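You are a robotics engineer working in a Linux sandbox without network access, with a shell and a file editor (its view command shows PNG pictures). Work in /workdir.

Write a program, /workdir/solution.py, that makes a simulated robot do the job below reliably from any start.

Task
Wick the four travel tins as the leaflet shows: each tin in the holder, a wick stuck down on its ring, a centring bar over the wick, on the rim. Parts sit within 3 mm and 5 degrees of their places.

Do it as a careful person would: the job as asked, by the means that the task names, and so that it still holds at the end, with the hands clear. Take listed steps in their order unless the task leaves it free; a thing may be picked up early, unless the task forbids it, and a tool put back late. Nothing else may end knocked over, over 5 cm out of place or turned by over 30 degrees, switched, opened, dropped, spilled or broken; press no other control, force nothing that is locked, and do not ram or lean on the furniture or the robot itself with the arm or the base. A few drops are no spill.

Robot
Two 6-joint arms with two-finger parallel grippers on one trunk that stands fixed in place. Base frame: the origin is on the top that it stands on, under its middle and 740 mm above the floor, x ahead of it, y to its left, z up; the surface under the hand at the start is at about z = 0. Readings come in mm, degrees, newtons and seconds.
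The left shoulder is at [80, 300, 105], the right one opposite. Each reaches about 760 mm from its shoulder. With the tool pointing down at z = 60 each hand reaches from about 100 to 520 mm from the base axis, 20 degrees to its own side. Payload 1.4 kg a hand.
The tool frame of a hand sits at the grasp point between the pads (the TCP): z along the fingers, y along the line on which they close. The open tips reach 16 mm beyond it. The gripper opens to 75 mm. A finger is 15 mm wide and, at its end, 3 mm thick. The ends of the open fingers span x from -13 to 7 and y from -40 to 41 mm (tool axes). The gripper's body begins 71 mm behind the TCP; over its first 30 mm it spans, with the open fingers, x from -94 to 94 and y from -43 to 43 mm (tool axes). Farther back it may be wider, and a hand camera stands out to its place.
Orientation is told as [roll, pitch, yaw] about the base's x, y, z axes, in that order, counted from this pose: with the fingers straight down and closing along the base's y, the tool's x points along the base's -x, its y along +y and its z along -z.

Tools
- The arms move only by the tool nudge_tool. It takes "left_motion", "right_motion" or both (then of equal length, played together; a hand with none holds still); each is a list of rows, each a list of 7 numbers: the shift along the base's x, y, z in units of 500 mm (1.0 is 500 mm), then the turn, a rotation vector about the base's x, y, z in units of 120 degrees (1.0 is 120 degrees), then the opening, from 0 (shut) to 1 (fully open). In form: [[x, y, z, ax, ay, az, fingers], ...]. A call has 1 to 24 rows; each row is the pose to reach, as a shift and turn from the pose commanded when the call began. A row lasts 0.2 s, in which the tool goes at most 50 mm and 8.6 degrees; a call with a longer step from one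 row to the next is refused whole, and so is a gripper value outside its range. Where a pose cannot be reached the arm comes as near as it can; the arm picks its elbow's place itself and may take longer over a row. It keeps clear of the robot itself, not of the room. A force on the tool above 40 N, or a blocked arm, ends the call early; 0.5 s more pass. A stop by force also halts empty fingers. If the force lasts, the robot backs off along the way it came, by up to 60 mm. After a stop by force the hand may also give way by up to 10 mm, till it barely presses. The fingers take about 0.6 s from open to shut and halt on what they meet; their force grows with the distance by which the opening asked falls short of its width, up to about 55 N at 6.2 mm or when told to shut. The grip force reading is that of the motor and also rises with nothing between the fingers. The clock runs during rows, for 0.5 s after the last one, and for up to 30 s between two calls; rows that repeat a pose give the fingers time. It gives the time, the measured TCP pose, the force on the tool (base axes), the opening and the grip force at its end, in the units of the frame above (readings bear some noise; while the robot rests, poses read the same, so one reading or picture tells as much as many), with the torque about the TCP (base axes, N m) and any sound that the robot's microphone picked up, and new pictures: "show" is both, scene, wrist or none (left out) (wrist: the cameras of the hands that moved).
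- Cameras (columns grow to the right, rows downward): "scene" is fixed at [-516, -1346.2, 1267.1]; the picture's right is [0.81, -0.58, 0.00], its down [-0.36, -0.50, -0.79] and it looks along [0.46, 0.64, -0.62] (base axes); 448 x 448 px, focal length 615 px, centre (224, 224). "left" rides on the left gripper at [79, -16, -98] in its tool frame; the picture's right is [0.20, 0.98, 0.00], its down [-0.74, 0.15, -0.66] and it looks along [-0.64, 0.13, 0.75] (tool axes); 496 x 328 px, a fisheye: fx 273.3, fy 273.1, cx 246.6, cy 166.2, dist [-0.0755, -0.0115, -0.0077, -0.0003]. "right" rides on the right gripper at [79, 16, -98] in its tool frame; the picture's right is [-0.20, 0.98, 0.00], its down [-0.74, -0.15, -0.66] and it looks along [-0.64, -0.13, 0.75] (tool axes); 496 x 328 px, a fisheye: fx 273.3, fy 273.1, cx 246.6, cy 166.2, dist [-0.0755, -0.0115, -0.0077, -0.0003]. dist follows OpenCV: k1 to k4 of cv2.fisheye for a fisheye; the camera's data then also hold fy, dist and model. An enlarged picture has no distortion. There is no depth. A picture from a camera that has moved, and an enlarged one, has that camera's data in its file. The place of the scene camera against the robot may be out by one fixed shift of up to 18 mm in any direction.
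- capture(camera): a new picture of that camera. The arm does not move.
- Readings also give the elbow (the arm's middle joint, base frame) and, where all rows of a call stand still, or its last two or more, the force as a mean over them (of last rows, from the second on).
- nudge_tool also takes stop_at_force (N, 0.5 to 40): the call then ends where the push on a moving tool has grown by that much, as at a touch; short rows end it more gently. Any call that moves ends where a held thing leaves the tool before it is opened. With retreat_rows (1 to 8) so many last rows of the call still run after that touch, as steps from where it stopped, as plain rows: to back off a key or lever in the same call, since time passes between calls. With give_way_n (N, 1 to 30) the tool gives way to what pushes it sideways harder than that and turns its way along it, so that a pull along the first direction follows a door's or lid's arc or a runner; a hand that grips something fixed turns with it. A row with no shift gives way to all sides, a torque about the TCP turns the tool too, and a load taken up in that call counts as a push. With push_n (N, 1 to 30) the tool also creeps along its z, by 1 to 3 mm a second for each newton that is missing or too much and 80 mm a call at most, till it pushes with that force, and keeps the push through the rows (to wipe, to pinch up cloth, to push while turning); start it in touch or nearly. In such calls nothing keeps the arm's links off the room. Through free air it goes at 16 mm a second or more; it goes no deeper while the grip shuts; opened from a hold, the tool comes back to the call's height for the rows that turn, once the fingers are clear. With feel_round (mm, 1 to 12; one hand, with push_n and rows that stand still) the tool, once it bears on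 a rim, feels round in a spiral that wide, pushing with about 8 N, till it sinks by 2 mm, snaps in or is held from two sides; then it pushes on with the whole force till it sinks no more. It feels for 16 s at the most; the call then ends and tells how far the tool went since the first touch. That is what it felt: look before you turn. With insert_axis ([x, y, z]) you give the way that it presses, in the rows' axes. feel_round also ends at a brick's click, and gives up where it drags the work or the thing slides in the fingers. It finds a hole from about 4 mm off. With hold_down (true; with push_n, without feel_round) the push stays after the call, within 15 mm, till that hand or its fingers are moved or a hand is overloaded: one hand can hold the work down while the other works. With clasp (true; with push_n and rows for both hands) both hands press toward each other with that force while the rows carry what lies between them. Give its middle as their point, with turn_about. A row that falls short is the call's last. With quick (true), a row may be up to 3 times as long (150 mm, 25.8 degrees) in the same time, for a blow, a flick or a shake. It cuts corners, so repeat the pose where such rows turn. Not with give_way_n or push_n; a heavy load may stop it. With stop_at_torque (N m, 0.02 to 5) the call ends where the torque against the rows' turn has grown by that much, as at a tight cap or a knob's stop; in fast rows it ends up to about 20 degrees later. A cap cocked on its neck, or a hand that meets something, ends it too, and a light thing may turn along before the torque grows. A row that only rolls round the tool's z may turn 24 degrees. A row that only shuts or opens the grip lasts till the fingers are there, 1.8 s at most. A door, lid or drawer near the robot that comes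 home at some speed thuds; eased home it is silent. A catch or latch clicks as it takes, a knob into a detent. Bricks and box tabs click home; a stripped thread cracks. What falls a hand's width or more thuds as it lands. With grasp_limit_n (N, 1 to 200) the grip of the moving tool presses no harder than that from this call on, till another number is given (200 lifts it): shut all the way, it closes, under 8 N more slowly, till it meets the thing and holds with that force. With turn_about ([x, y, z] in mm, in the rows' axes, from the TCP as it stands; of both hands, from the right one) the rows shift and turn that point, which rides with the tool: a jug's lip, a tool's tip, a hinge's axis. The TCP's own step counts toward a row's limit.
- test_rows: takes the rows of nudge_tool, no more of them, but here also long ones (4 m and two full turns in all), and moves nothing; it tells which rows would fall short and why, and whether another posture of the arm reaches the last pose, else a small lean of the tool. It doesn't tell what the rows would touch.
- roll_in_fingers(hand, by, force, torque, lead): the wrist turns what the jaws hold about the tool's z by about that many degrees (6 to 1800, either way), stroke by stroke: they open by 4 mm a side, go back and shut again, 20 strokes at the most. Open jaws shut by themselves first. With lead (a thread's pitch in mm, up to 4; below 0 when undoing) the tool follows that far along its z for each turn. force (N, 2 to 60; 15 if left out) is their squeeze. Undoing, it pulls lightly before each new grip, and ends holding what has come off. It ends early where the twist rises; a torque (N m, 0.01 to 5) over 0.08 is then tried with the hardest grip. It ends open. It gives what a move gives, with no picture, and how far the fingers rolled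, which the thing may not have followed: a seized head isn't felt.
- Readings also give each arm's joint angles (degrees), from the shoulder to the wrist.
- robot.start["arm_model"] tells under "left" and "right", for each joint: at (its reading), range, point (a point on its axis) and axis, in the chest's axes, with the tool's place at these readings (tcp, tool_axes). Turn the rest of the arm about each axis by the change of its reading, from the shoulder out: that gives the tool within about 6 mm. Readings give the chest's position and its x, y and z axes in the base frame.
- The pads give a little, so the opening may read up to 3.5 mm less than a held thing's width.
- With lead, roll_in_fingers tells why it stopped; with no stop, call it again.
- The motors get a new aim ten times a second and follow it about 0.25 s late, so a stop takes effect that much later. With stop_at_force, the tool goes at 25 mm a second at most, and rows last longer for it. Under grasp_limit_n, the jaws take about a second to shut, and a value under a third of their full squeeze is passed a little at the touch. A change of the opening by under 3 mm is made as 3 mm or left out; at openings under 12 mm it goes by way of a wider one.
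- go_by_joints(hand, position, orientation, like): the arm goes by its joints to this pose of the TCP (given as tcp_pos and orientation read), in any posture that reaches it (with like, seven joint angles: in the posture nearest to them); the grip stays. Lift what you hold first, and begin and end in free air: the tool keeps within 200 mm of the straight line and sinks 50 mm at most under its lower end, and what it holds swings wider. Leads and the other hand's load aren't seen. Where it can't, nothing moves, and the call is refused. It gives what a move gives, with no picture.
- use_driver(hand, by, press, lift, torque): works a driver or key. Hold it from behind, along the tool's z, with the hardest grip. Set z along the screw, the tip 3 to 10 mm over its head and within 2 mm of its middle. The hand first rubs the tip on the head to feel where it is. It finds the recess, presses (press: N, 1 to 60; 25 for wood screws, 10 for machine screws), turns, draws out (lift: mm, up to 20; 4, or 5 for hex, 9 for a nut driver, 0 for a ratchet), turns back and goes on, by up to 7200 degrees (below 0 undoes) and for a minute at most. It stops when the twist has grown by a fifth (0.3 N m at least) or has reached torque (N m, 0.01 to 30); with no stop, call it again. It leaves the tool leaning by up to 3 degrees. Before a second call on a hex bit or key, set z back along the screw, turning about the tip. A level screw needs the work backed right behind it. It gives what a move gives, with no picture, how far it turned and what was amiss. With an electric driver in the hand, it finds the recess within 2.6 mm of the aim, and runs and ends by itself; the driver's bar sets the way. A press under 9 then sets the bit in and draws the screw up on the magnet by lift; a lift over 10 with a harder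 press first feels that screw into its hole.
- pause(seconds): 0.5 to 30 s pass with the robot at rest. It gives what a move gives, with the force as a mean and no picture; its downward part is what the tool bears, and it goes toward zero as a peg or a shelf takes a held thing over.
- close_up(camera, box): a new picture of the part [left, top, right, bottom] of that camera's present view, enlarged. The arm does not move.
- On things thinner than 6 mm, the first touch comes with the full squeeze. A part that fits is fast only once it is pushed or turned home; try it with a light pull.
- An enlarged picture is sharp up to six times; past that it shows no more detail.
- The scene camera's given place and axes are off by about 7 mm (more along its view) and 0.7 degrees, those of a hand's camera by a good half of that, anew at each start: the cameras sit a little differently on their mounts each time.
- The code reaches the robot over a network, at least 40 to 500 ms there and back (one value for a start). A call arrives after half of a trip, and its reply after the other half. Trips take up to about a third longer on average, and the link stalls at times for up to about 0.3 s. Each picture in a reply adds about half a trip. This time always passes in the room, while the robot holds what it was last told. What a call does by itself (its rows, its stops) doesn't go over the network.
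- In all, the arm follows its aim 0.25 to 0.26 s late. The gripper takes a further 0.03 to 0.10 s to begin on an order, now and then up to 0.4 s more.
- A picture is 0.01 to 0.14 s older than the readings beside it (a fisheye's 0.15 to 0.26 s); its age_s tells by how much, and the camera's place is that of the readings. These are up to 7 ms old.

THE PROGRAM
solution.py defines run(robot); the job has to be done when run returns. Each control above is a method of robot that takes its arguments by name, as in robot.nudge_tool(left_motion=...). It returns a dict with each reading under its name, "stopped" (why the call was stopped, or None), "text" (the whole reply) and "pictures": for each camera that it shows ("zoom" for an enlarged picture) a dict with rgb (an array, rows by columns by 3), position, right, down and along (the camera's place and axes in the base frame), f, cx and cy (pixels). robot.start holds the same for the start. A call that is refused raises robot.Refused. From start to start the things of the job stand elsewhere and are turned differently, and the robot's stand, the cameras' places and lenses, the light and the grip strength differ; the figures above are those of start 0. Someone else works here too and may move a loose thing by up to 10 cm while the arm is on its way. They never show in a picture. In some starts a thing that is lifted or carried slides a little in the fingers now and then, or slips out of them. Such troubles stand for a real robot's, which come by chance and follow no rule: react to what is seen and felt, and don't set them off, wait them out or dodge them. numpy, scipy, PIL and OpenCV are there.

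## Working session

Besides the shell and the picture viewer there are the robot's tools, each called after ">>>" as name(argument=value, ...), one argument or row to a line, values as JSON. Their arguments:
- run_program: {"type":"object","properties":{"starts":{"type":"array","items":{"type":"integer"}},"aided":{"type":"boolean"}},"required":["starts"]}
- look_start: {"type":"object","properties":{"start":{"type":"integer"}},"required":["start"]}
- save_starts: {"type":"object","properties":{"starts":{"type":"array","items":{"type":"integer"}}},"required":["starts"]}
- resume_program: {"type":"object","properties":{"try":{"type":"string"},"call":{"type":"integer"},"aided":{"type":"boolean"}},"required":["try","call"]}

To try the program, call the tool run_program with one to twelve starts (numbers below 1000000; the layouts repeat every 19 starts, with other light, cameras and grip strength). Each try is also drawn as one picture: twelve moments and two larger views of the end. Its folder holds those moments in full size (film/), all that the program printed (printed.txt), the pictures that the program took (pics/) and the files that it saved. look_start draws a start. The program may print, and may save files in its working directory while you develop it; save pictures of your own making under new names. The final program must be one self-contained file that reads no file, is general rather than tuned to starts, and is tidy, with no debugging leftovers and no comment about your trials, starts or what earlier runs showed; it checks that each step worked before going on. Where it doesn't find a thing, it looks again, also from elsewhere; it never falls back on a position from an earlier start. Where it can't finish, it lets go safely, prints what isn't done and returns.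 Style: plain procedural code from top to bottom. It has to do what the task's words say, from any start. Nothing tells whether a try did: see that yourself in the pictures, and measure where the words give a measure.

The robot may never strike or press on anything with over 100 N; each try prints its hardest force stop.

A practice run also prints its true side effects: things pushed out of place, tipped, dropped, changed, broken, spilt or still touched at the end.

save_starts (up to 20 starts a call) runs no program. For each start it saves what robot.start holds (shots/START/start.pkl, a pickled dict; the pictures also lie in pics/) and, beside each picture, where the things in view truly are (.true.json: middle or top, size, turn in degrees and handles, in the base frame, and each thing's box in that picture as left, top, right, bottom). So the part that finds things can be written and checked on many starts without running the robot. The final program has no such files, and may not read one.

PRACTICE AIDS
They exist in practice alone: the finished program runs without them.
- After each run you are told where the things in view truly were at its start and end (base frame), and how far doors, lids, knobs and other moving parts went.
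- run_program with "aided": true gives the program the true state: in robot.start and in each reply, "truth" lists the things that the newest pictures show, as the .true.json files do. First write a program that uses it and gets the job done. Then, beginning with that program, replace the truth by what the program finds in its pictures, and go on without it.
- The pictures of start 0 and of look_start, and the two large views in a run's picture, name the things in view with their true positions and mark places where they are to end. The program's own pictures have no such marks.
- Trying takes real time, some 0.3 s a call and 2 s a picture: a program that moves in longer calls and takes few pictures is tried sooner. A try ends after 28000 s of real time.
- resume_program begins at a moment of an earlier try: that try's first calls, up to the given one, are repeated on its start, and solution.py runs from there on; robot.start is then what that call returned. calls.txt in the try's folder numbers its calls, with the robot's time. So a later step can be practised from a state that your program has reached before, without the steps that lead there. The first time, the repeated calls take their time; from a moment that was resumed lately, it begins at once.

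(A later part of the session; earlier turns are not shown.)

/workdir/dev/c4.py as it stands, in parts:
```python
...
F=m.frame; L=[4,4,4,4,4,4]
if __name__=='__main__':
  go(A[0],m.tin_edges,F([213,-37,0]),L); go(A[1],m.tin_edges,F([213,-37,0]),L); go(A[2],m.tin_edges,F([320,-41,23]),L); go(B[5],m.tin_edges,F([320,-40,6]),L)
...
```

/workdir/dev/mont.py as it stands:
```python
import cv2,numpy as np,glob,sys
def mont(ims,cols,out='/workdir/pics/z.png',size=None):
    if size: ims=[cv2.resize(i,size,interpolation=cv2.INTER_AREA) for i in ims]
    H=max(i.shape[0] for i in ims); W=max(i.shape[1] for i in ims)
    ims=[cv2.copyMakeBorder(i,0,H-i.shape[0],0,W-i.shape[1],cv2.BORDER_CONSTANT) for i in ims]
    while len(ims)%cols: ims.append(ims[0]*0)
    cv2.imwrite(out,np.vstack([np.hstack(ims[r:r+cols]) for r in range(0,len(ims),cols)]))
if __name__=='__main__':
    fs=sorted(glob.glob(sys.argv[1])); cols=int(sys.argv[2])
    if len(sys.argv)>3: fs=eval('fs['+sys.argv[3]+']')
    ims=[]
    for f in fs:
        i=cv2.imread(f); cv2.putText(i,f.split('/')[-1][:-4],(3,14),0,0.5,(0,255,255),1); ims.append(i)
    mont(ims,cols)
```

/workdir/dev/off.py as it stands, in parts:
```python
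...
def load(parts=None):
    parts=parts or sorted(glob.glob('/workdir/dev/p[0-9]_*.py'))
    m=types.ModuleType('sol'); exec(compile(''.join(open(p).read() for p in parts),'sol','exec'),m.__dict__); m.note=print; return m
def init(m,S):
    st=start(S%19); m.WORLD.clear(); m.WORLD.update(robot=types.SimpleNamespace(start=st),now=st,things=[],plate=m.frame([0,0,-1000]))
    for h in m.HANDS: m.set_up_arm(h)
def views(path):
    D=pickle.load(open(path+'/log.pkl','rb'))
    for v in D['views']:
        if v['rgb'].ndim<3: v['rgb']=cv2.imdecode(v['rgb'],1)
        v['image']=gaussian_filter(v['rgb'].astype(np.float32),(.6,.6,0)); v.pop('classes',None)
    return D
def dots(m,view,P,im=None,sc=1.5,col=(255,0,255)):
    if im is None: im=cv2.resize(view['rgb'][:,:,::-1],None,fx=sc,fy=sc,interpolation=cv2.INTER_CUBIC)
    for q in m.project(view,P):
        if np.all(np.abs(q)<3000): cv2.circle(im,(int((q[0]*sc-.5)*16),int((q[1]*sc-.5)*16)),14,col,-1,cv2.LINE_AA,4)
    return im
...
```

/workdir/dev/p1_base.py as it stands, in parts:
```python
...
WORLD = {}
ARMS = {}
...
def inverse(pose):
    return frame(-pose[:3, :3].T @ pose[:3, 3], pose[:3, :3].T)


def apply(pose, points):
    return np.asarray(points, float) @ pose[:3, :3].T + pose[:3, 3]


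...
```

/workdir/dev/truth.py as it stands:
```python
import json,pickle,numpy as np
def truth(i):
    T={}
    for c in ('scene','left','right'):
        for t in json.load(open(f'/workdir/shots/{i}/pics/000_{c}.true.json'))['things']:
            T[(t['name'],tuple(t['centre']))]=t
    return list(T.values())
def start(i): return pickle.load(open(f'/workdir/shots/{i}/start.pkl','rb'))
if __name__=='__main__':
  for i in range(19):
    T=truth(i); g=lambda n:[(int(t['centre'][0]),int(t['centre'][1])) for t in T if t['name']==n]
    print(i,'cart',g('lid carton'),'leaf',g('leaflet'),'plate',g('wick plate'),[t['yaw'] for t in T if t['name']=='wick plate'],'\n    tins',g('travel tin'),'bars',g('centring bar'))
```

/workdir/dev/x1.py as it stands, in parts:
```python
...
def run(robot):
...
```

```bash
    d['rgb']=cv2.imencode('.png',v['rgb'])[1]
    _VIEWS.append(d)
    return v
_print=print
def print(*a): note('PRINT',*a); _print(len(_LOG),*a)
_run=run
def run(robot):
    t0=_time.process_time()
    try: _run(robot)
    except Exception: print(_tb.format_exc()[-700:])
    finally:
        _print('clock',WORLD['now']['clock'],'calls',len(_LOG),'views',len(_VIEWS),'cpu',round(_time.process_time()-t0))
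        open('notes.txt','w').write('\n'.join(_NOTES)+'\n')
        _pk.dump(dict(log=_LOG,views=_VIEWS,arms={h:{k:v for k,v in a.items() if k!='views'} for h,a in ARMS.items()},world={k:v for k,v in WORLD.items() if k not in('robot','now')}),open('log.pkl','wb'))
E
cat > build.sh <<'E'
cd /workdir/dev; cat p[0-9]_*.py dbg.py > ../solution.py; python3 -c "import ast;ast.parse(open('../solution.py').read())"; python3 -m pyflakes ../solution.py 2>/dev/null | grep -v redefinition
E
python3 - <<'E'
s=open('off.py').read()
s=s.replace("m.__dict__); return m","m.__dict__); m.note=print; return m").replace("tins=set())","things=[],plate=m.frame([0,0,-1000]))")
s=s.replace("for v in D['views']: v['image']=","for v in D['views']:\n        if v['rgb'].ndim<3: v['rgb']=cv2.imdecode(v['rgb'],1)\n        v['image']=")
open('off.py','w').write(s)
E
cat > c6.py <<'E'
from off import *
m=load(); ims=[]
for S in map(int,sys.argv[1:]):
    init(m,S); V=views(f'../runs/012_start{S}')['views']; it=iter(V)
    m.look=lambda h: next(it); m.move=m.swing=m.set_fingers=lambda *a,**k:None
    t0=time.time(); m.survey(); print(S,'survey',round(time.time()-t0,1),[len(m.loose(k)) for k in m.KINDS])
    ims.append(cv2.applyColorMap(np.clip(128+m.WORLD['clutter'],0,255).astype(np.uint8)*(abs(m.WORLD['clutter'])>6),2)[::-1,::-1].copy())
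    for kind in m.KINDS:
        for _ in range(8):
            P=[i for i in range(4) if kind not in m.in_pocket(i)]
            if not P: break
            t0=time.time(); h,t,tu,ti,pose,i=m.plan_transfer(kind,m.loose(kind),P)
            c=m.grip_costs(h,kind,t['pose'],m.others(t))[tu//15,list(m.TILTS).index(ti)]
            print('  ',kind,h,t['pose'][:2,3].round(),tu,ti,pose[:2,3].round(),i,'take cost',round(c),round(time.time()-t0,1))
            t['pose']=pose; t['pocket']=i
mont(ims,3)
E
python3 c6.py 1 10 17
```

```text
1 survey 25.7 [4, 4, 4]
   tin right [ 186. -152.] 45 6 [ 303. -120.] 1 take cost 0 0.8
   tin left [398. 242.] 345 6 [307. -30.] 2 take cost 0 0.6
   tin right [208.  64.] 45 6 [ 300. -210.] 0 take cost 0 0.4
   tin left [432. 108.] 315 11 [310.  60.] 3 take cost 3 0.2
   wick right [ 432. -132.] 60 17 [307. -30.] 2 take cost 3 0.8
   wick right [442. -84.] 60 17 [ 300. -210.] 0 take cost 4 0.6
   wick left [458.  10.] 300 17 [310.  60.] 3 take cost 7 0.4
   wick right [450. -36.] 0 23 [ 303. -120.] 1 take cost 3 0.2
   bar right [ 192. -368.] 180 6 [ 300. -210.] 0 take cost 1 0.6
   bar right [ 334. -342.] 180 11 [307. -30.] 2 take cost 0 0.5
   bar right [ 390. -466.] 0 6 [ 303. -120.] 1 take cost 3 0.3
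   bar right [ 420. -236.] 45 17 [310.  60.] 3 take cost 2 0.2
10 survey 24.8 [4, 4, 4]
   tin left [284. 500.] 45 6 [215. 170.] 2 take cost 0 0.7
   tin left [140. 490.] 75 6 [215. 260.] 3 take cost 0 0.5
   tin right [ -6. 138.] 150 6 [215.  80.] 1 take cost 1 0.4
   tin left [340. 294.] 0 11 [215. -10.] 0 take cost 3 0.2
   wick right [372.  34.] 90 11 [215.  80.] 1 take cost 6 0.8
   wick right [374. -14.] 90 11 [215. -10.] 0 take cost 7 0.6
   wick left [366. 130.] 285 11 [215. 170.] 2 take cost 7 0.4
   wick left [368.  82.] 270 11 [215. 260.] 3 take cost 6 0.2
   bar right [ 336. -222.] 180 6 [215. -10.] 0 take cost 3 0.8
   bar left [ 348. -130.] 180 17 [215. 170.] 2 take cost 0 0.6
   bar left [106. 110.] 210 6 [215. 260.] 3 take cost 0 0.4
   bar left [290. 164.] 285 0 [215.  80.] 1 take cost 2 0.2
17 survey 26.9 [4, 4, 4]
   tin right [176. -76.] 60 6 [ 310. -220.] 1 take cost 0 0.8
   tin left [202. 222.] 0 6 [310. -40.] 3 take cost 0 0.6
   tin right [282.  98.] 60 11 [ 310. -310.] 0 take cost 0 0.4
   tin left [400. 134.] 330 17 [ 310. -130.] 2 take cost 0 0.2
   wick right [426. -40.] 75 17 [310. -40.] 3 take cost 2 0.8
   wick right [430. -88.] 60 11 [ 310. -310.] 0 take cost 5 0.6
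   wick right [ 434. -136.] 75 11 [ 310. -130.] 2 take cost 5 0.4
   wick right [ 438. -184.] 75 11 [ 310. -220.] 1 take cost 6 0.2
   bar right [ 366. -502.] 180 6 [ 310. -130.] 2 take cost 1 0.6
   bar right [ 430. -576.] 180 11 [ 310. -220.] 1 take cost 3 0.4
   bar right [ 370. -378.] 300 0 [ 310. -310.] 0 take cost 6 0.3
   bar right [ 594. -408.] 210 23 [310. -40.] 3 take cost 10 0.2
```

```bash
cd /workdir/dev; sh build.sh; wc -l ../solution.py
```

```text
1367 ../solution.py
```

>>> run_program(
  starts=[1,4,10],
)

```text
start 1: the program ran to its end; ended at 477 s after 383 calls; force stops 0; side effects: none; picture: runs/013_start1/film.png
truly, at the start (base frame, mm): travel tin middle [203.0, -156.0, 19.0], turned -9.0 degrees; tabbed wick middle [472.0, 15.0, 51.0], turned 82.0 degrees; centring bar middle [419.0, -464.0, 11.0], turned -137.0 degrees; travel tin middle [443.0, 111.0, 19.0], turned -106.0 degrees; tabbed wick middle [465.0, -32.0, 51.0], turned 82.0 degrees; centring bar middle [446.0, -230.0, 11.0], turned -168.0 degrees; travel tin middle [218.0, 61.0, 19.0], turned -129.0 degrees; tabbed wick middle [457.0, -80.0, 51.0], turned 82.0 degrees; centring bar middle [217.0, -370.0, 11.0], turned -27.0 degrees; travel tin middle [402.0, 245.0, 19.0], turned -31.0 degrees; tabbed wick middle [450.0, -127.0, 51.0], turned 82.0 degrees; centring bar middle [360.0, -341.0, 11.0], turned -31.0 degrees; wick plate middle [456.0, -55.0, 3.0], turned -98.0 degrees; wick spool middle [630.0, 425.0, 40.0], turned 90.0 degrees; leaflet middle [619.0, -75.0, 133.0], turned -90.0 degrees; lid carton middle [630.0, -555.0, 40.0], turned -97.0 degrees
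truly, at the end (base frame, mm): travel tin middle [320.0, -119.0, 25.0], turned -26.0 degrees; tabbed wick middle [321.0, 61.0, 55.0], turned 97.0 degrees; centring bar middle [321.0, -120.0, 48.0], turned -180.0 degrees; travel tin middle [319.0, 60.0, 25.0], turned -108.0 degrees; tabbed wick middle [320.0, -120.0, 55.0], turned 128.0 degrees; centring bar middle [322.0, 61.0, 48.0], turned -179.0 degrees; travel tin middle [320.0, -211.0, 25.0], turned -131.0 degrees; tabbed wick middle [320.0, -210.0, 55.0], turned 38.0 degrees; centring bar middle [320.0, -211.0, 48.0], turned 0.0 degrees; travel tin middle [320.0, -30.0, 25.0], turned -79.0 degrees; tabbed wick middle [321.0, -30.0, 55.0], turned 74.0 degrees; centring bar middle [321.0, -31.0, 48.0], turned 0.0 degrees
346 Trying again: the fingers did not get round the bar.
clock 476.7 calls 383 views 110 cpu 63

start 4: the program ran to its end; ended at 673 s after 491 calls; force stops 0; side effects: none; picture: runs/013_start4/film.png
truly, at the start (base frame, mm): travel tin middle [325.0, 254.0, 19.0], turned 13.0 degrees; tabbed wick middle [446.0, -116.0, 51.0], turned 93.0 degrees; centring bar middle [349.0, -421.0, 11.0], turned 179.0 degrees; travel tin middle [471.0, 48.0, 19.0], turned -101.0 degrees; tabbed wick middle [449.0, -164.0, 51.0], turned 93.0 degrees; centring bar middle [538.0, -472.0, 11.0], turned 14.0 degrees; travel tin middle [337.0, 78.0, 19.0], turned -131.0 degrees; tabbed wick middle [451.0, -212.0, 51.0], turned 93.0 degrees; centring bar middle [475.0, -449.0, 11.0], turned 93.0 degrees; travel tin middle [213.0, -37.0, 19.0], turned -79.0 degrees; tabbed wick middle [454.0, -260.0, 51.0], turned 93.0 degrees; centring bar middle [352.0, -519.0, 11.0], turned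 15.0 degrees; wick plate middle [445.0, -188.0, 3.0], turned -87.0 degrees; leaflet middle [619.0, -175.0, 133.0], turned -90.0 degrees; wick spool middle [630.0, 325.0, 40.0], turned 90.0 degrees; lid carton middle [630.0, -655.0, 40.0], turned -97.0 degrees
truly, at the end (base frame, mm): travel tin middle [319.0, -40.0, 25.0], turned -28.0 degrees; tabbed wick middle [319.0, -311.0, 55.0], turned 14.0 degrees; centring bar middle [318.0, -40.0, 48.0], turned 180.0 degrees; travel tin middle [320.0, -131.0, 25.0], turned -143.0 degrees; tabbed wick middle [319.0, -41.0, 55.0], turned 57.0 degrees; centring bar middle [538.0, -472.0, 11.0], turned 14.0 degrees; travel tin middle [320.0, -219.0, 25.0], turned -145.0 degrees; tabbed wick middle [320.0, -219.0, 55.0], turned 28.0 degrees; centring bar middle [320.0, -132.0, 48.0], turned -180.0 degrees; travel tin middle [319.0, -310.0, 25.0], turned -137.0 degrees; tabbed wick middle [322.0, -132.0, 55.0], turned 125.0 degrees; centring bar middle [319.0, -220.0, 48.0], turned 0.0 degrees
292 Trying again: the bar is not where it was.
328 Trying again: the bar is not between the fingers.
341 Trying again: the bar is not where it was.
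357 Trying again: the bar is not between the fingers.
373 Trying again: the bar is not between the fingers.
386 Trying again: the bar is not where it was.
399 Trying again: the bar is not where it was.
415 Trying again: the bar is not between the fingers.
428 Trying again: the bar is not where it was.
441 Trying again: the bar is not where it was.
454 Trying again: the bar is not where it was.
467 Trying again: the bar is not where it was.
480 Trying again: the bar is not where it was.
clock 672.8 calls 491 views 164 cpu 81

start 10: the program ran to its end; ended at 653 s after 527 calls; force stops 0; side effects: none; picture: runs/013_start10/film.png
truly, at the start (base frame, mm): travel tin middle [143.0, 488.0, 19.0], turned -33.0 degrees; tabbed wick middle [371.0, 129.0, 51.0], turned 93.0 degrees; centring bar middle [111.0, 111.0, 11.0], turned -103.0 degrees; travel tin middle [3.0, 136.0, 19.0], turned -116.0 degrees; tabbed wick middle [374.0, 81.0, 51.0], turned 93.0 degrees; centring bar middle [344.0, -223.0, 11.0], turned -55.0 degrees; travel tin middle [345.0, 293.0, 19.0], turned -56.0 degrees; tabbed wick middle [376.0, 33.0, 51.0], turned 93.0 degrees; centring bar middle [295.0, 165.0, 11.0], turned 98.0 degrees; travel tin middle [288.0, 498.0, 19.0], turned 168.0 degrees; tabbed wick middle [379.0, -15.0, 51.0], turned 93.0 degrees; centring bar middle [356.0, -131.0, 11.0], turned -39.0 degrees; lid carton middle [530.0, -355.0, 40.0], turned -97.0 degrees; leaflet middle [519.0, 125.0, 133.0], turned -90.0 degrees; wick plate middle [370.0, 57.0, 3.0], turned -87.0 degrees; wick spool middle [530.0, 625.0, 40.0], turned 90.0 degrees
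truly, at the end (base frame, mm): travel tin middle [219.0, 260.0, 25.0], turned -78.0 degrees; centring bar middle [220.0, 260.0, 48.0], turned 16.0 degrees; travel tin middle [220.0, 79.0, 25.0], turned 169.0 degrees; tabbed wick middle [222.0, 172.0, 55.0], turned 146.0 degrees; centring bar middle [219.0, -10.0, 48.0], turned 0.0 degrees; travel tin middle [219.0, -10.0, 25.0], turned -137.0 degrees; tabbed wick middle [220.0, 78.0, 56.0], turned 61.0 degrees; centring bar middle [219.0, 78.0, 48.0], turned -2.0 degrees; travel tin middle [220.0, 171.0, 25.0], turned 93.0 degrees; tabbed wick middle [220.0, -9.0, 55.0], turned 58.0 degrees; centring bar middle [223.0, 172.0, 48.0], turned -1.0 degrees; wick spool middle [530.0, 625.0, 40.0], turned 90.0 degrees; lid carton middle [530.0, -355.0, 40.0], turned -97.0 degrees
truly, parts that move: kettle switch turns from 0 (shut) to 14 (open) degrees: 0 at the start, 0 to 0 on the way, 0 at the end
110 Trying again: the tin is not between the fingers.
333 Trying again: the bar is not seen in its place.
clock 653.4 calls 527 views 164 cpu 84
```

```bash
cd /workdir/runs; cut -c1-170 013_start4/notes.txt | head -150
```

```text
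62 v25 t74 STOCK [('tin', array([316., 254.])), ('tin', array([334.,  78.])), ('tin', array([214., -42.])), ('tin', array([466.,  52.])), ('wick', array([ 460., -254.])),
62 v25 t74 PLAN tin right [214. -42.] 60 6 [ 329.7 -309.9] 0
65 v26 t109 size_up 0.99 [-0.9  1.6  1.5 -0.2  0.8  0. ]
68 v27 t112 size_up 0.83 [ 0.1  0.2  2.  -0.2  0.7  0. ]
72 v28 t119 holder [-0.1  0.7 -0.2  0.   0.   0.1]
73 v29 t119 held 0.84 [-1.2 -0.1  1.5 -0.1 -0.2  0.3]
73 v29 t119 aim 52 [-0.6  1.3  1.3 -0.   0.3 -0. ]
75 v30 t122 holder [-0.1  0.8 -0.4 -0.   0.1  0.1]
76 v31 t122 held 0.90 [-0. -0.  0.  0. -0.  0.]
76 v31 t122 aim 16 [-0.3  0.5 -0.5 -0.1  0.1  0. ]
77 v31 t124 lower True [ 0.4  0.7 -1.1  0.1 -0.4  0.1] [1.9, -0.7, 1.1]
81 v33 t126 sits 0.89 [-0.7  0.4 -0.3] 1.01 0
81 v33 t126 PLAN tin left [316. 254.] 345 6 [320.3 -40.1] 3
85 v34 t134 size_up 0.97 [ 0.5 -0.5  0.   0.2  0.9  0. ]
88 v35 t138 size_up 0.79 [ 0.1 -0.9 -0.1  0.2  1.  -0. ]
92 v36 t144 holder [ 0.6  0.4 -0.   0.  -0.   0.1]
93 v37 t144 held 0.87 [ 0.   0.6 -0.3 -0.3 -0.   0.5]
93 v37 t144 aim 52 [ 0.2  0.1 -0.5  0.3  0.5 -0. ]
95 v38 t147 holder [ 0.1  0.2 -0.2  0.   0.   0. ]
96 v39 t147 held 0.87 [ 0.  0. -0. -0.  0.  0.]
96 v39 t147 aim 16 [ 0.4  0.8 -0.8 -0.1  0.1 -0. ]
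98 v39 t151 lower True [ 0.4 -1.   0.8 -0.2 -0.3  0.1] [1.7, -2.4, 1.7]
102 v41 t153 sits 0.96 [-0.  -0.6  0.3] 1.13 0
102 v41 t153 PLAN tin right [334.  78.] 45 11 [ 326.6 -220. ] 1
109 v42 t168 size_up 0.97 [-2.   1.  -2.  -0.2  0.9  0. ]
112 v43 t171 size_up 0.72 [ 0.6 -0.6 -1.7 -0.2  1.  -0. ]
117 v44 t178 holder [-0.5  0.3 -0.3  0.   0.1  0. ]
118 v45 t178 held 0.85 [-0.4 -0.3  0.2  0.  -0.1  0.1]
118 v45 t178 aim 52 [-0.8  0.7 -1.9  0.1 -0.   0. ]
120 v46 t181 holder [-0.2  0.8 -0.3  0.   0.   0.1]
121 v47 t181 held 0.87 [-0.1  0.   0.1 -0.  -0.  -0. ]
121 v47 t181 aim 16 [ 0.3  1.  -1.4  0.2  0.1  0. ]
123 v47 t184 lower True [ 1.   0.8 -0.5  0.2 -0.5 -0.2] [0.7, 0.2, 1.2]
127 v49 t187 sits 0.85 [-0.6  0.6  0.6] 0.95 0
127 v49 t187 PLAN tin left [466.  52.] 345 17 [ 323.4 -130. ] 2
131 v50 t197 size_up 0.84 [ 2.  -1.6 -2.4  0.2  1.2  0. ]
134 v51 t200 size_up 0.65 [ 1.6  1.6 -2.5 -0.   0.7  0. ]
141 v52 t209 holder [-0.6 -0.3 -0.  -0.   0.  -0. ]
142 v53 t209 held 0.70 [ 0.6  1.  -0.5 -0.2  0.7  1. ]
142 v53 t209 aim 52 [-0.9 -1.9 -0.6 -1.1 -0.2  0. ]
145 v54 t213 holder [-0.4 -0.6 -0.  -0.   0.   0. ]
146 v55 t213 held 0.69 [ 0.5 -0.3 -0.5  0.1  0.2 -0.3]
146 v55 t213 aim 16 [ 1.4 -0.   0.3 -0.  -0.2 -0. ]
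148 v55 t216 lower False [ 0.2 -0.8  0.4  0.1  0.   0.1] [0.6, -0.8, 5.3]
149 v55 t217 lower True [ 0.4 -1.   0.3 -0.3 -0.1  0. ] [-1.0, 3.6, 0.4]
153 v57 t219 sits 0.89 [ 0.2 -1.7  1.1] 1.06 0
153 v57 t219 PLAN wick right [ 448. -112.] 75 11 [ 329.7 -309.9] 0
161 v58 t237 size_up 0.99 [ 0.2  0.7 -1.8  0.2  1.1  5.7]
164 v59 t240 size_up 0.90 [-0.1  1.2 -2.8  0.2  1.3  2.9]
170 v60 t249 held 0.97 [-0.7 -0.3  0.1  0.5  0.2 -3.7]
170 v60 t249 tin 0.90 [-0.7 -1.1 -0.1 -0.1  0.8 -0. ]
170 v60 t249 aim 55 [-1.2 -2.  -1.1  1.1 -0.1  0. ]
173 v61 t253 held 0.86 [-0.1 -0.   0.1  0.  -0.  -0.2]
173 v61 t253 tin 0.85 [-0.4  0.4 -0.1  0.   0.7  0. ]
173 v61 t253 aim 8 [ 1.3  2.2 -0.4  0.2 -0.   0. ]
175 v61 t256 lower True [ 0.4 -1.  -1.2  0.1 -0.3 -0.1] [-0.2, 0.2, 1.9]
178 v62 t258 tin 0.89 [-0.7 -0.1 -0.   0.1  1.   0. ]
178 v62 t258 sits 0.79 [ 1.2 -1.2 -0.2] 0.40 0
178 v62 t258 PLAN wick right [ 452. -158.] 75 11 [320.3 -40.1] 3
180 v63 t262 size_up 0.98 [-0.1  0.1 -1.7  0.1  1.   5.4]
183 v64 t266 size_up 0.86 [ 0.1  0.1 -2.6 -0.   1.1  4.6]
188 v65 t272 held 0.93 [-0.1 -0.2  0.8  0.4  0.4 -3.1]
188 v65 t272 tin 0.89 [-0.2 -0.9 -0.2 -0.2  0.6  0. ]
188 v65 t272 aim 55 [-1.2 -1.3 -0.3  1.   0.6  0. ]
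191 v66 t276 held 0.90 [-0.2 -0.1  0.5  0.1 -0.1 -0.5]
191 v66 t276 tin 0.83 [-0.1 -0.6 -0.1 -0.1  0.8  0. ]
191 v66 t276 aim 8 [-0.3 -1.  -0.4  0.   0.3 -0. ]
196 v66 t281 lower True [-0.1 -0.2 -0.6  0.2 -0.  -0.2] [-1.1, -0.3, 0.6]
199 v67 t284 tin 0.87 [-1.1 -0.2  1.  -0.1  0.8 -0. ]
199 v67 t284 sits 0.76 [ 1.6  0.2 -0.2] 0.62 0
199 v67 t284 PLAN wick right [ 456. -206.] 75 11 [ 326.6 -220. ] 1
201 v68 t287 size_up 0.99 [ 0.5 -0.3 -2.   0.3  1.   5.7]
204 v69 t290 size_up 0.91 [ 0.2  0.6 -2.7 -0.1  1.2  3.6]
209 v70 t298 held 0.98 [-0.1 -0.2  0.8  0.4  0.4 -3.9]
209 v70 t298 tin 0.88 [-0.4  0.7  0.3 -0.   0.7  0. ]
209 v70 t298 aim 55 [0.8 1.5 1.6 1.1 0.  0. ]
211 v71 t301 held 0.88 [-0.2 -0.1  0.4  0.1 -0.1 -0.4]
211 v71 t301 tin 0.79 [ 0.2  0.3 -0.2  0.1  0.6  0. ]
211 v71 t301 aim 8 [ 0.8  0.7 -1.5  0.4  0.4 -0. ]
213 v71 t304 lower True [ 1.   0.2 -1.   0.4  0.1  0.1] [-0.7, -0.4, 1.8]
216 v72 t306 tin 0.94 [-0.6  0.9  0.8 -0.   0.9  0. ]
216 v72 t306 sits 0.78 [ 1.9  0.1 -0.3] 0.44 0
216 v72 t306 PLAN wick right [ 460. -254.] 0 17 [ 323.4 -130. ] 2
218 v73 t308 size_up 0.98 [ 1.1 -0.6 -1.3 -0.   0.7  0.2]
221 v74 t312 size_up 0.91 [-0.2 -0.5 -2.3 -0.1  0.2  0.3]
225 v75 t317 held 0.92 [ 0.1 -0.2  0.6  0.  -0.1 -0.3]
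225 v75 t317 tin 0.93 [-0.3 -1.4  0.7  0.   0.7  0. ]
225 v75 t317 aim 55 [ 1.9 -1.4  1.1  0.1 -0.  -0. ]
228 v76 t321 held 0.87 [-0.2 -0.1  0.5 -0.  -0.2  0.3]
228 v76 t321 tin 0.88 [ 1.1 -1.1 -0.1  0.1  0.3  0. ]
228 v76 t321 aim 8 [ 0.8  2.  -3.1 -0.   0.2  0. ]
233 v76 t326 lower True [ 0.7 -0.7 -0.2  0.1 -0.1 -0.1] [-0.1, 0.1, 1.9]
236 v77 t329 tin 0.89 [ 0.7 -0.4 -0.2 -0.1  0.4  0. ]
236 v77 t329 sits 0.86 [ 1.  -0.9  0.3] 1.10 0
236 v77 t329 PLAN bar right [ 358. -418.] 0 6 [320.3 -40.1] 3
239 v78 t334 size_up 0.79 [ 4.5 -2.  -2.  -0.2  0.1  0.7]
242 v79 t337 size_up 0.75 [ 0.6  0.1 -2.5 -0.5  0.  -0.1]
248 v80 t346 held 0.62 [ 0.6 -0.2 -0.4 -0.   0.2 -0.3]
248 v80 t346 tin 0.91 [ 0.4 -0.6 -0.5  0.   0.6  0. ]
248 v80 t346 aim 72 [ 1.  -0.1 -0.4  0.2 -0.3 -0.2]
250 v81 t350 held 0.63 [ 1.7  0.3 -2.  -0.4 -0.   0.2]
250 v81 t350 tin 0.94 [-0.1 -0.5 -0.2 -0.1  0.8  0. ]
250 v81 t350 aim 12 [ 1.2  0.9 -2.5 -0.2 -0.1 -0. ]
252 v81 t352 lower True [ 0.7 -0.3  1.4  0.2 -0.2 -0.1] [0.0, 1.1, 0.4]
255 v82 t355 tin 0.97 [-1.1  0.7  0.4 -0.   0.7  0. ]
255 v82 t355 sits 0.72 [ 2.6 -1.4 -0.9] 0.47 0.23
259 v83 t360 held 0.55 [-1.2 -0.4  0.6  0.3  0.1 -0.4]
259 v83 t360 tin 0.94 [-1.   0.9  0.7  0.   0.8  0. ]
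259 v83 t360 aim 12 [-3.   1.1  2.9  0.5 -0.1 -0.7]
262 v83 t364 lower False [-0.3 -0.3 -2.  -0.  -0.1  0.1] [1.6, 0.2, 5.7]
263 v83 t365 lower True [-0.1 -0.3 -1.8  0.1 -0.2  0.1] [-0.6, -0.3, 1.4]
266 v84 t367 tin 0.97 [-1.2  0.1  0.5 -0.1  0.5 -0. ]
266 v84 t367 sits 0.71 [-0.3 -0.4 -0.7] 0.41 0.15
266 v84 t367 PLAN bar right [ 366. -514.] 0 6 [ 326.6 -220. ] 1
270 v85 t374 size_up 0.80 [ 3.8 -3.6 -2.6  0.1  0.1 -1.5]
273 v86 t378 size_up 0.72 [ 0.6  1.5 -2.9 -0.2 -0.1  0.3]
280 v87 t387 held 0.60 [-0.  -0.3  0.3 -0.   0.1 -0. ]
280 v87 t387 tin 0.90 [ 0.6 -0.2 -0.5 -0.   0.6  0. ]
280 v87 t387 aim 72 [ 0.7 -0.   0.3  0.1 -0.5  0.1]
282 v88 t390 held 0.56 [ 0.2 -0.1 -0.2  0.   0.1  0.3]
282 v88 t390 tin 0.88 [ 0.2  0.1 -0.   0.1  0.6  0. ]
282 v88 t390 aim 12 [-0.3  1.4  0.  -0.2  0.1  0.6]
285 v88 t394 lower True [-0.1 -0.3 -0.8 -0.1 -0.1 -0.2] [0.0, 0.6, 2.0]
288 v89 t396 tin 0.88 [-0.   1.   0.8  0.1  0.7  0. ]
288 v89 t396 sits 0.75 [ 0.2 -0.6 -0.8] 0.31 0.19
288 v89 t396 PLAN bar right [ 544. -460.] 0 11 [ 329.7 -309.9] 0
292 v90 t402 size_up 0 [ 3.6 -1.3 -1.1 -0.   0.1  4. ]
292 v90 t402 PRINT Trying again: the bar is not where it was.
302 v94 t415 PLAN bar right [ 484. -442.] 180 6 [ 323.4 -130. ] 2
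305 v95 t421 size_up 0.73 [ 4.5 -1.2 -3.1 -0.3  1.2 -1.8]
308 v96 t425 size_up 0.72 [ 0.1 -1.  -5.7 -0.8  1.2  0.4]
314 v97 t434 held 0.64 [ 0.3 -0.5 -0.8  0.2  0.3 -0.1]
314 v97 t434 tin 0.84 [ 0.3 -0.  -0.4  0.1  0.6  0. ]
314 v97 t434 aim 72 [ 1.7  0.8 -1.1  0.5 -0.2 -0.2]
316 v98 t437 held 0.60 [ 0.2 -0.1 -0.2  0.4  0.3  0.3]
316 v98 t437 tin 0.65 [ 2.  -0.6 -2.8  0.3  0.5  0. ]
316 v98 t437 aim 12 [ 2.  -1.4 -4.   0.2 -0.4  0.3]
318 v98 t440 lower True [-0.8 -1.3  2.5  0.1 -0.2 -0.1] [-0.8, -1.3, -0.1]
321 v99 t442 tin 0.97 [ 0.  -0.1  0.1 -0.1  0.6  0. ]
321 v99 t442 sits 0.71 [ 0.7 -1.  -0.8] 0.31 0.51
321 v99 t442 PLAN bar right [ 546. -462.] 0 11 [ 329.7 -309.9] 0
325 v100 t449 size_up 0.77 [ 5.9 -0.8 -4.1  0.2  0.5 -1.4]
328 v101 t452 size_up 0.37 [-3.1 -0.3 -5.8  0.  -0.2 -0.4]
328 v101 t452 PRINT Trying again: the bar is not between the fingers.
338 v105 t464 PLAN bar right [ 545.9 -460.8] 0 11 [ 329.7 -309.9] 0
341 v106 t470 size_up 0.19 [ 5.4 -1.6 -3.1 -0.3  0.9  2.7]
341 v106 t470 PRINT Trying again: the bar is not where it was.
351 v110 t482 PLAN bar right [ 545.9 -460.8] 0 11 [ 329.7 -309.9] 0
354 v111 t487 size_up 0.75 [ 5.3 -3.5 -4.7  0.1  0.7 -1.9]
357 v112 t491 size_up 0.35 [-7.   0.   0.7 -0.2  0.8 -0. ]
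```

View /workdir/runs/013_start1/film.png

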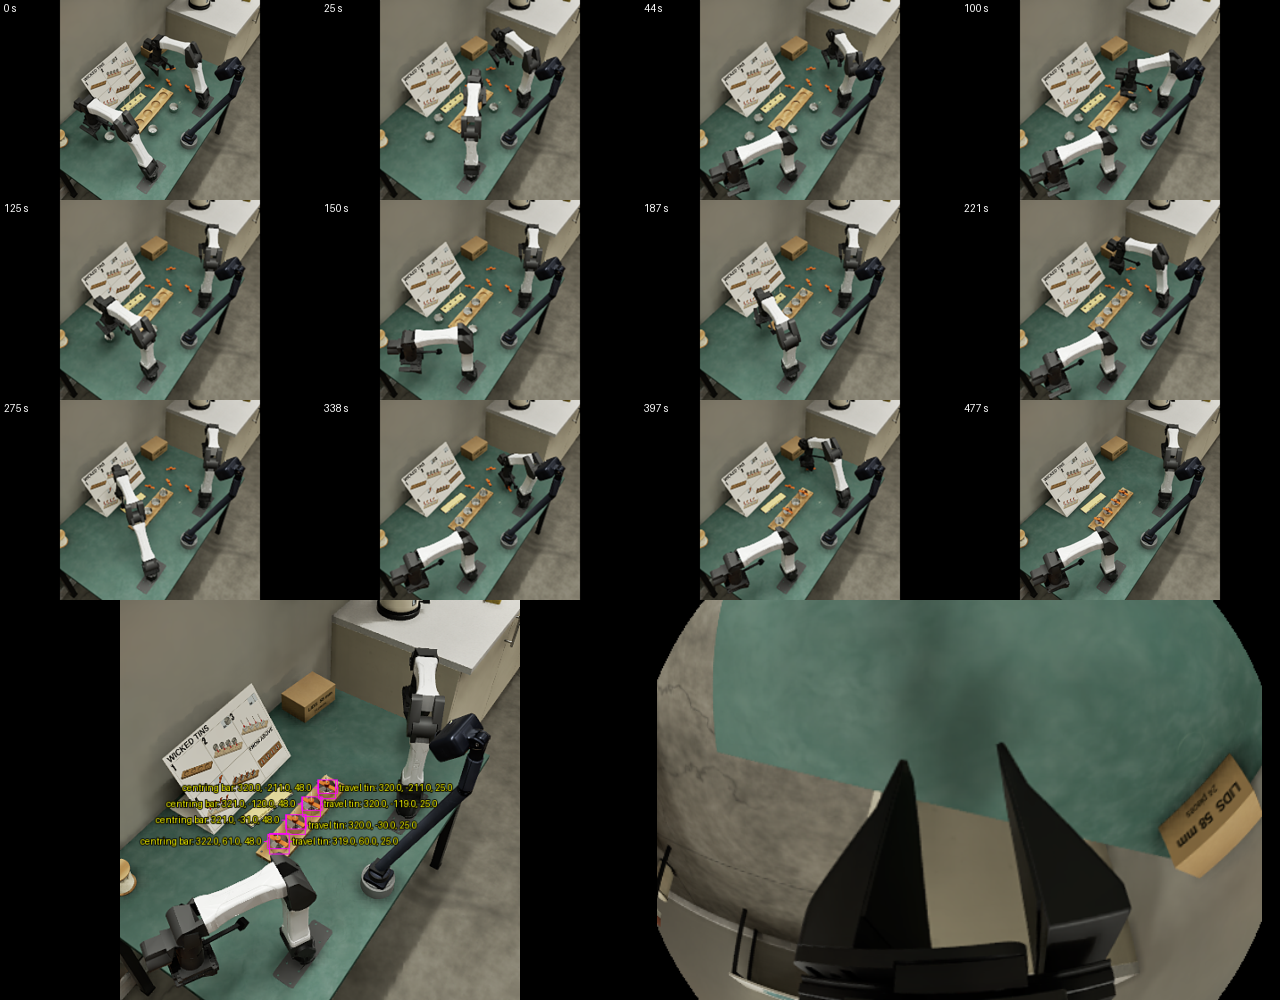

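```bash
cd /workdir/dev; cat > show.py <<'E'
from off import *
def setup(run):
    m=load(); D=views('/workdir/runs/'+run); init(m,int(run.split('start')[1])); m.WORLD.update(D['world'])
    for h in m.HANDS: m.ARMS[h].update(D['arms'][h])
    return m,D
def use(m,v): m.ARMS[v['hand']]['mount']=v['mount']; m.ARMS[v['hand']]['errors']=v['errors']; m.WORLD['things']=v['things']
def edges(m,v,kind,p): return m.apply(p,np.vstack([e[0] for e in m.KINDS[kind]['edges'](m.apply(m.inverse(p),v['camera'][:3,3]))]))
if __name__=='__main__':
    ims=[]; cols=3
    for a in sys.argv[1:]:
        if 'start' in a: m,D=setup(a); continue
        if a[0]=='c': cols=int(a[1:]); continue
        v=D['views'][int(a.rstrip('r'))]; use(m,v); sc=400/v['rgb'].shape[1]; im=cv2.resize(v['rgb'][:,:,::-1],None,fx=sc,fy=sc,interpolation=cv2.INTER_AREA)
        if a[-1]!='r':
            for t in v['things']: dots(m,v,edges(m,v,t['kind'],t['pose'])[::2],im,sc)
        cv2.putText(im,a,(3,14),0,0.5,(0,255,255),1); ims.append(im)
    mont(ims,cols)
E
grep -n -B6 -A3 "PRINT" ../runs/013_start10/notes.txt ../runs/013_start1/notes.txt -h | cut -c1-130;  python3 show.py 013_start4 90 100 101 106 96 83
```

```text
21-99 v39 t136 aim 16 [ 1.2  0.7 -0.7  0.   0.   0. ]
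22-101 v39 t139 lower True [ 0.8  1.4  0.6  0.1 -0.1  0.2] [-1.0, 0.6, 2.4]
23-105 v41 t141 sits 0.93 [ 0.7 -0.7 -0.5] 0.47 0
24-105 v41 t141 PLAN tin left [340. 298.] 0 11 [215.  -5.] 0
25-107 v42 t144 size_up 0.93 [ 3.4  6.6 -1.1 -0.   0.2  0. ]
26-110 v43 t147 size_up 0 [-5.5 -0.2  3.  -0.3 -0.1 -0. ]
27:110 v43 t147 PRINT Trying again: the tin is not between the fingers.
28-119 v47 t158 PLAN tin left [321.4 384.6] 15 6 [215.  -5.] 0
29-121 v48 t161 size_up 0.98 [ 0.4  4.1 -1.2  0.1  0.5  0. ]
30-124 v49 t164 size_up 0.73 [ 1.1 -1.8 -1.6  0.2  0.4 -0. ]
--
135-328 v98 t417 held 0.53 [  1.6   1.5  -1.5  -1.8   0.9 -16.4]
136-328 v98 t417 tin 0.87 [ 0.2 -0.2 -0.1 -0.2  0.3  0. ]
137-328 v98 t417 aim 12 [ 1.2 -1.2  0.   0.   0.1 -0.1]
138-330 v98 t420 lower True [ 0.3  0.3 -1.9 -0.1  0.1  0.3] [-1.0, 0.5, 0.7]
139-333 v99 t422 tin 0.85 [-0.2  0.2  1.8  0.1  0.4 -0. ]
140-333 v99 t422 sits 0.33 [ 0.9 -0.1  0.5] 0.87 -0.04
141:333 v99 t422 PRINT Trying again: the bar is not seen in its place.
142-343 v103 t434 PLAN bar left [289.5 171.1] 285 0 [215.  85.] 1
143-346 v104 t439 size_up 1.00 [ 2.5 -0.5 -1.2  0.5 -0.   1.7]
144-349 v105 t442 size_up 0.95 [-1.  -1.6 -0.7 -0.  -0.4  0. ]
--
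142-336 v96 t422 lower True [-0.  -0.2 -0.7  0.1  0.1 -0. ] [0.0, 0.3, 1.8]
143-339 v97 t424 tin 0.93 [-1.2  1.   1.  -0.   0.4 -0. ]
144-339 v97 t424 sits 0.73 [ 1.3 -0.9 -0.3] 0.41 0.28
145-339 v97 t424 PLAN bar right [ 420. -236.] 45 17 [309.7  59.9] 3
146-343 v98 t429 size_up 0.55 [ 0.6 -3.5  5.3  0.8  0.8 -2.3]
147-346 v99 t432 size_up 0.57 [ 4.2  5.3 -1.1 -0.3 -0.3 -0.5]
148:346 v99 t432 PRINT Trying again: the fingers did not get round the bar.
149-351 v100 t438 TEXT ['right hand out of reach, approached as far as the arm can: row 1 (row 1: joint 4 at its end (1 is at the 
150-353 v101 t440 TEXT ['right hand out of reach, approached as far as the arm can: row 2 (row 2: joint 4 at its end (1 is at the 
151-356 v103 t441 PLAN bar right [ 422.8 -236.2] 45 17 [309.7  59.9] 3
```

View /workdir/pics/z.png

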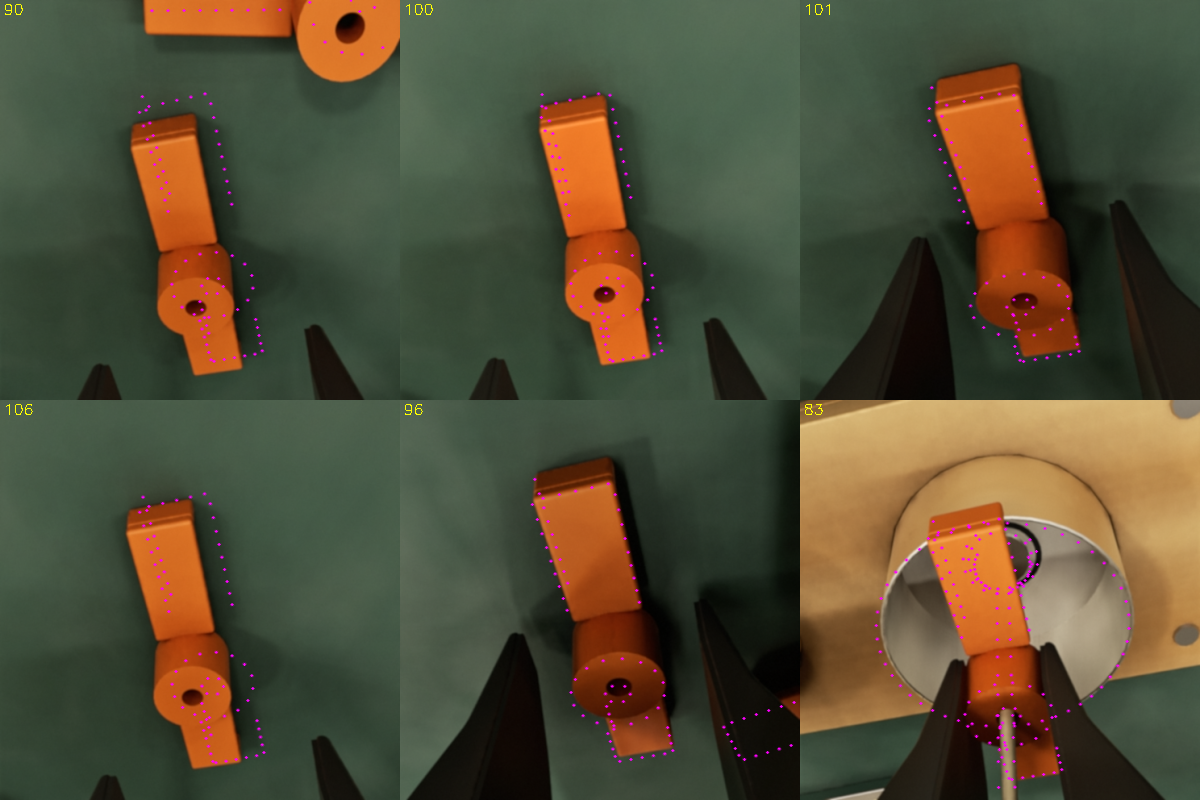

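```bash
cd /workdir/dev; grep -h -A12 "PLAN bar left \[1" ../runs/013_start10/notes.txt | cut -c1-120; python3 show.py 013_start1 98r 99r 013_start10 105r 95r 98r 99r
```

```text
313 v94 t396 PLAN bar left [106. 116.] 210 6 [215. 265.] 3
315 v95 t400 size_up 0.91 [-0.1 -0.3 -0.8 -0.9  0.3 -2.2]
318 v96 t403 size_up 0.82 [ 1.9  0.3 -1.3 -1.1 -0.2  1. ]
326 v97 t413 held 0.30 [-1.3 -0.  -2.3  0.1  0.8 -3.6]
326 v97 t413 held 0.54 [-12.7   1.8   8.2  -0.7  -7.2 -13.3]
326 v97 t413 tin 0.91 [ 0.3  0.3 -1.   0.1  0.4  0. ]
326 v97 t413 aim 72 [ 1.4  0.5 -1.1 -0.2 -0.1 -0.2]
328 v98 t417 held 0 [-1.5  0.3 -2.   0.   0.6  0. ]
328 v98 t417 held 0.53 [  1.6   1.5  -1.5  -1.8   0.9 -16.4]
328 v98 t417 tin 0.87 [ 0.2 -0.2 -0.1 -0.2  0.3  0. ]
328 v98 t417 aim 12 [ 1.2 -1.2  0.   0.   0.1 -0.1]
330 v98 t420 lower True [ 0.3  0.3 -1.9 -0.1  0.1  0.3] [-1.0, 0.5, 0.7]
333 v99 t422 tin 0.85 [-0.2  0.2  1.8  0.1  0.4 -0. ]
```

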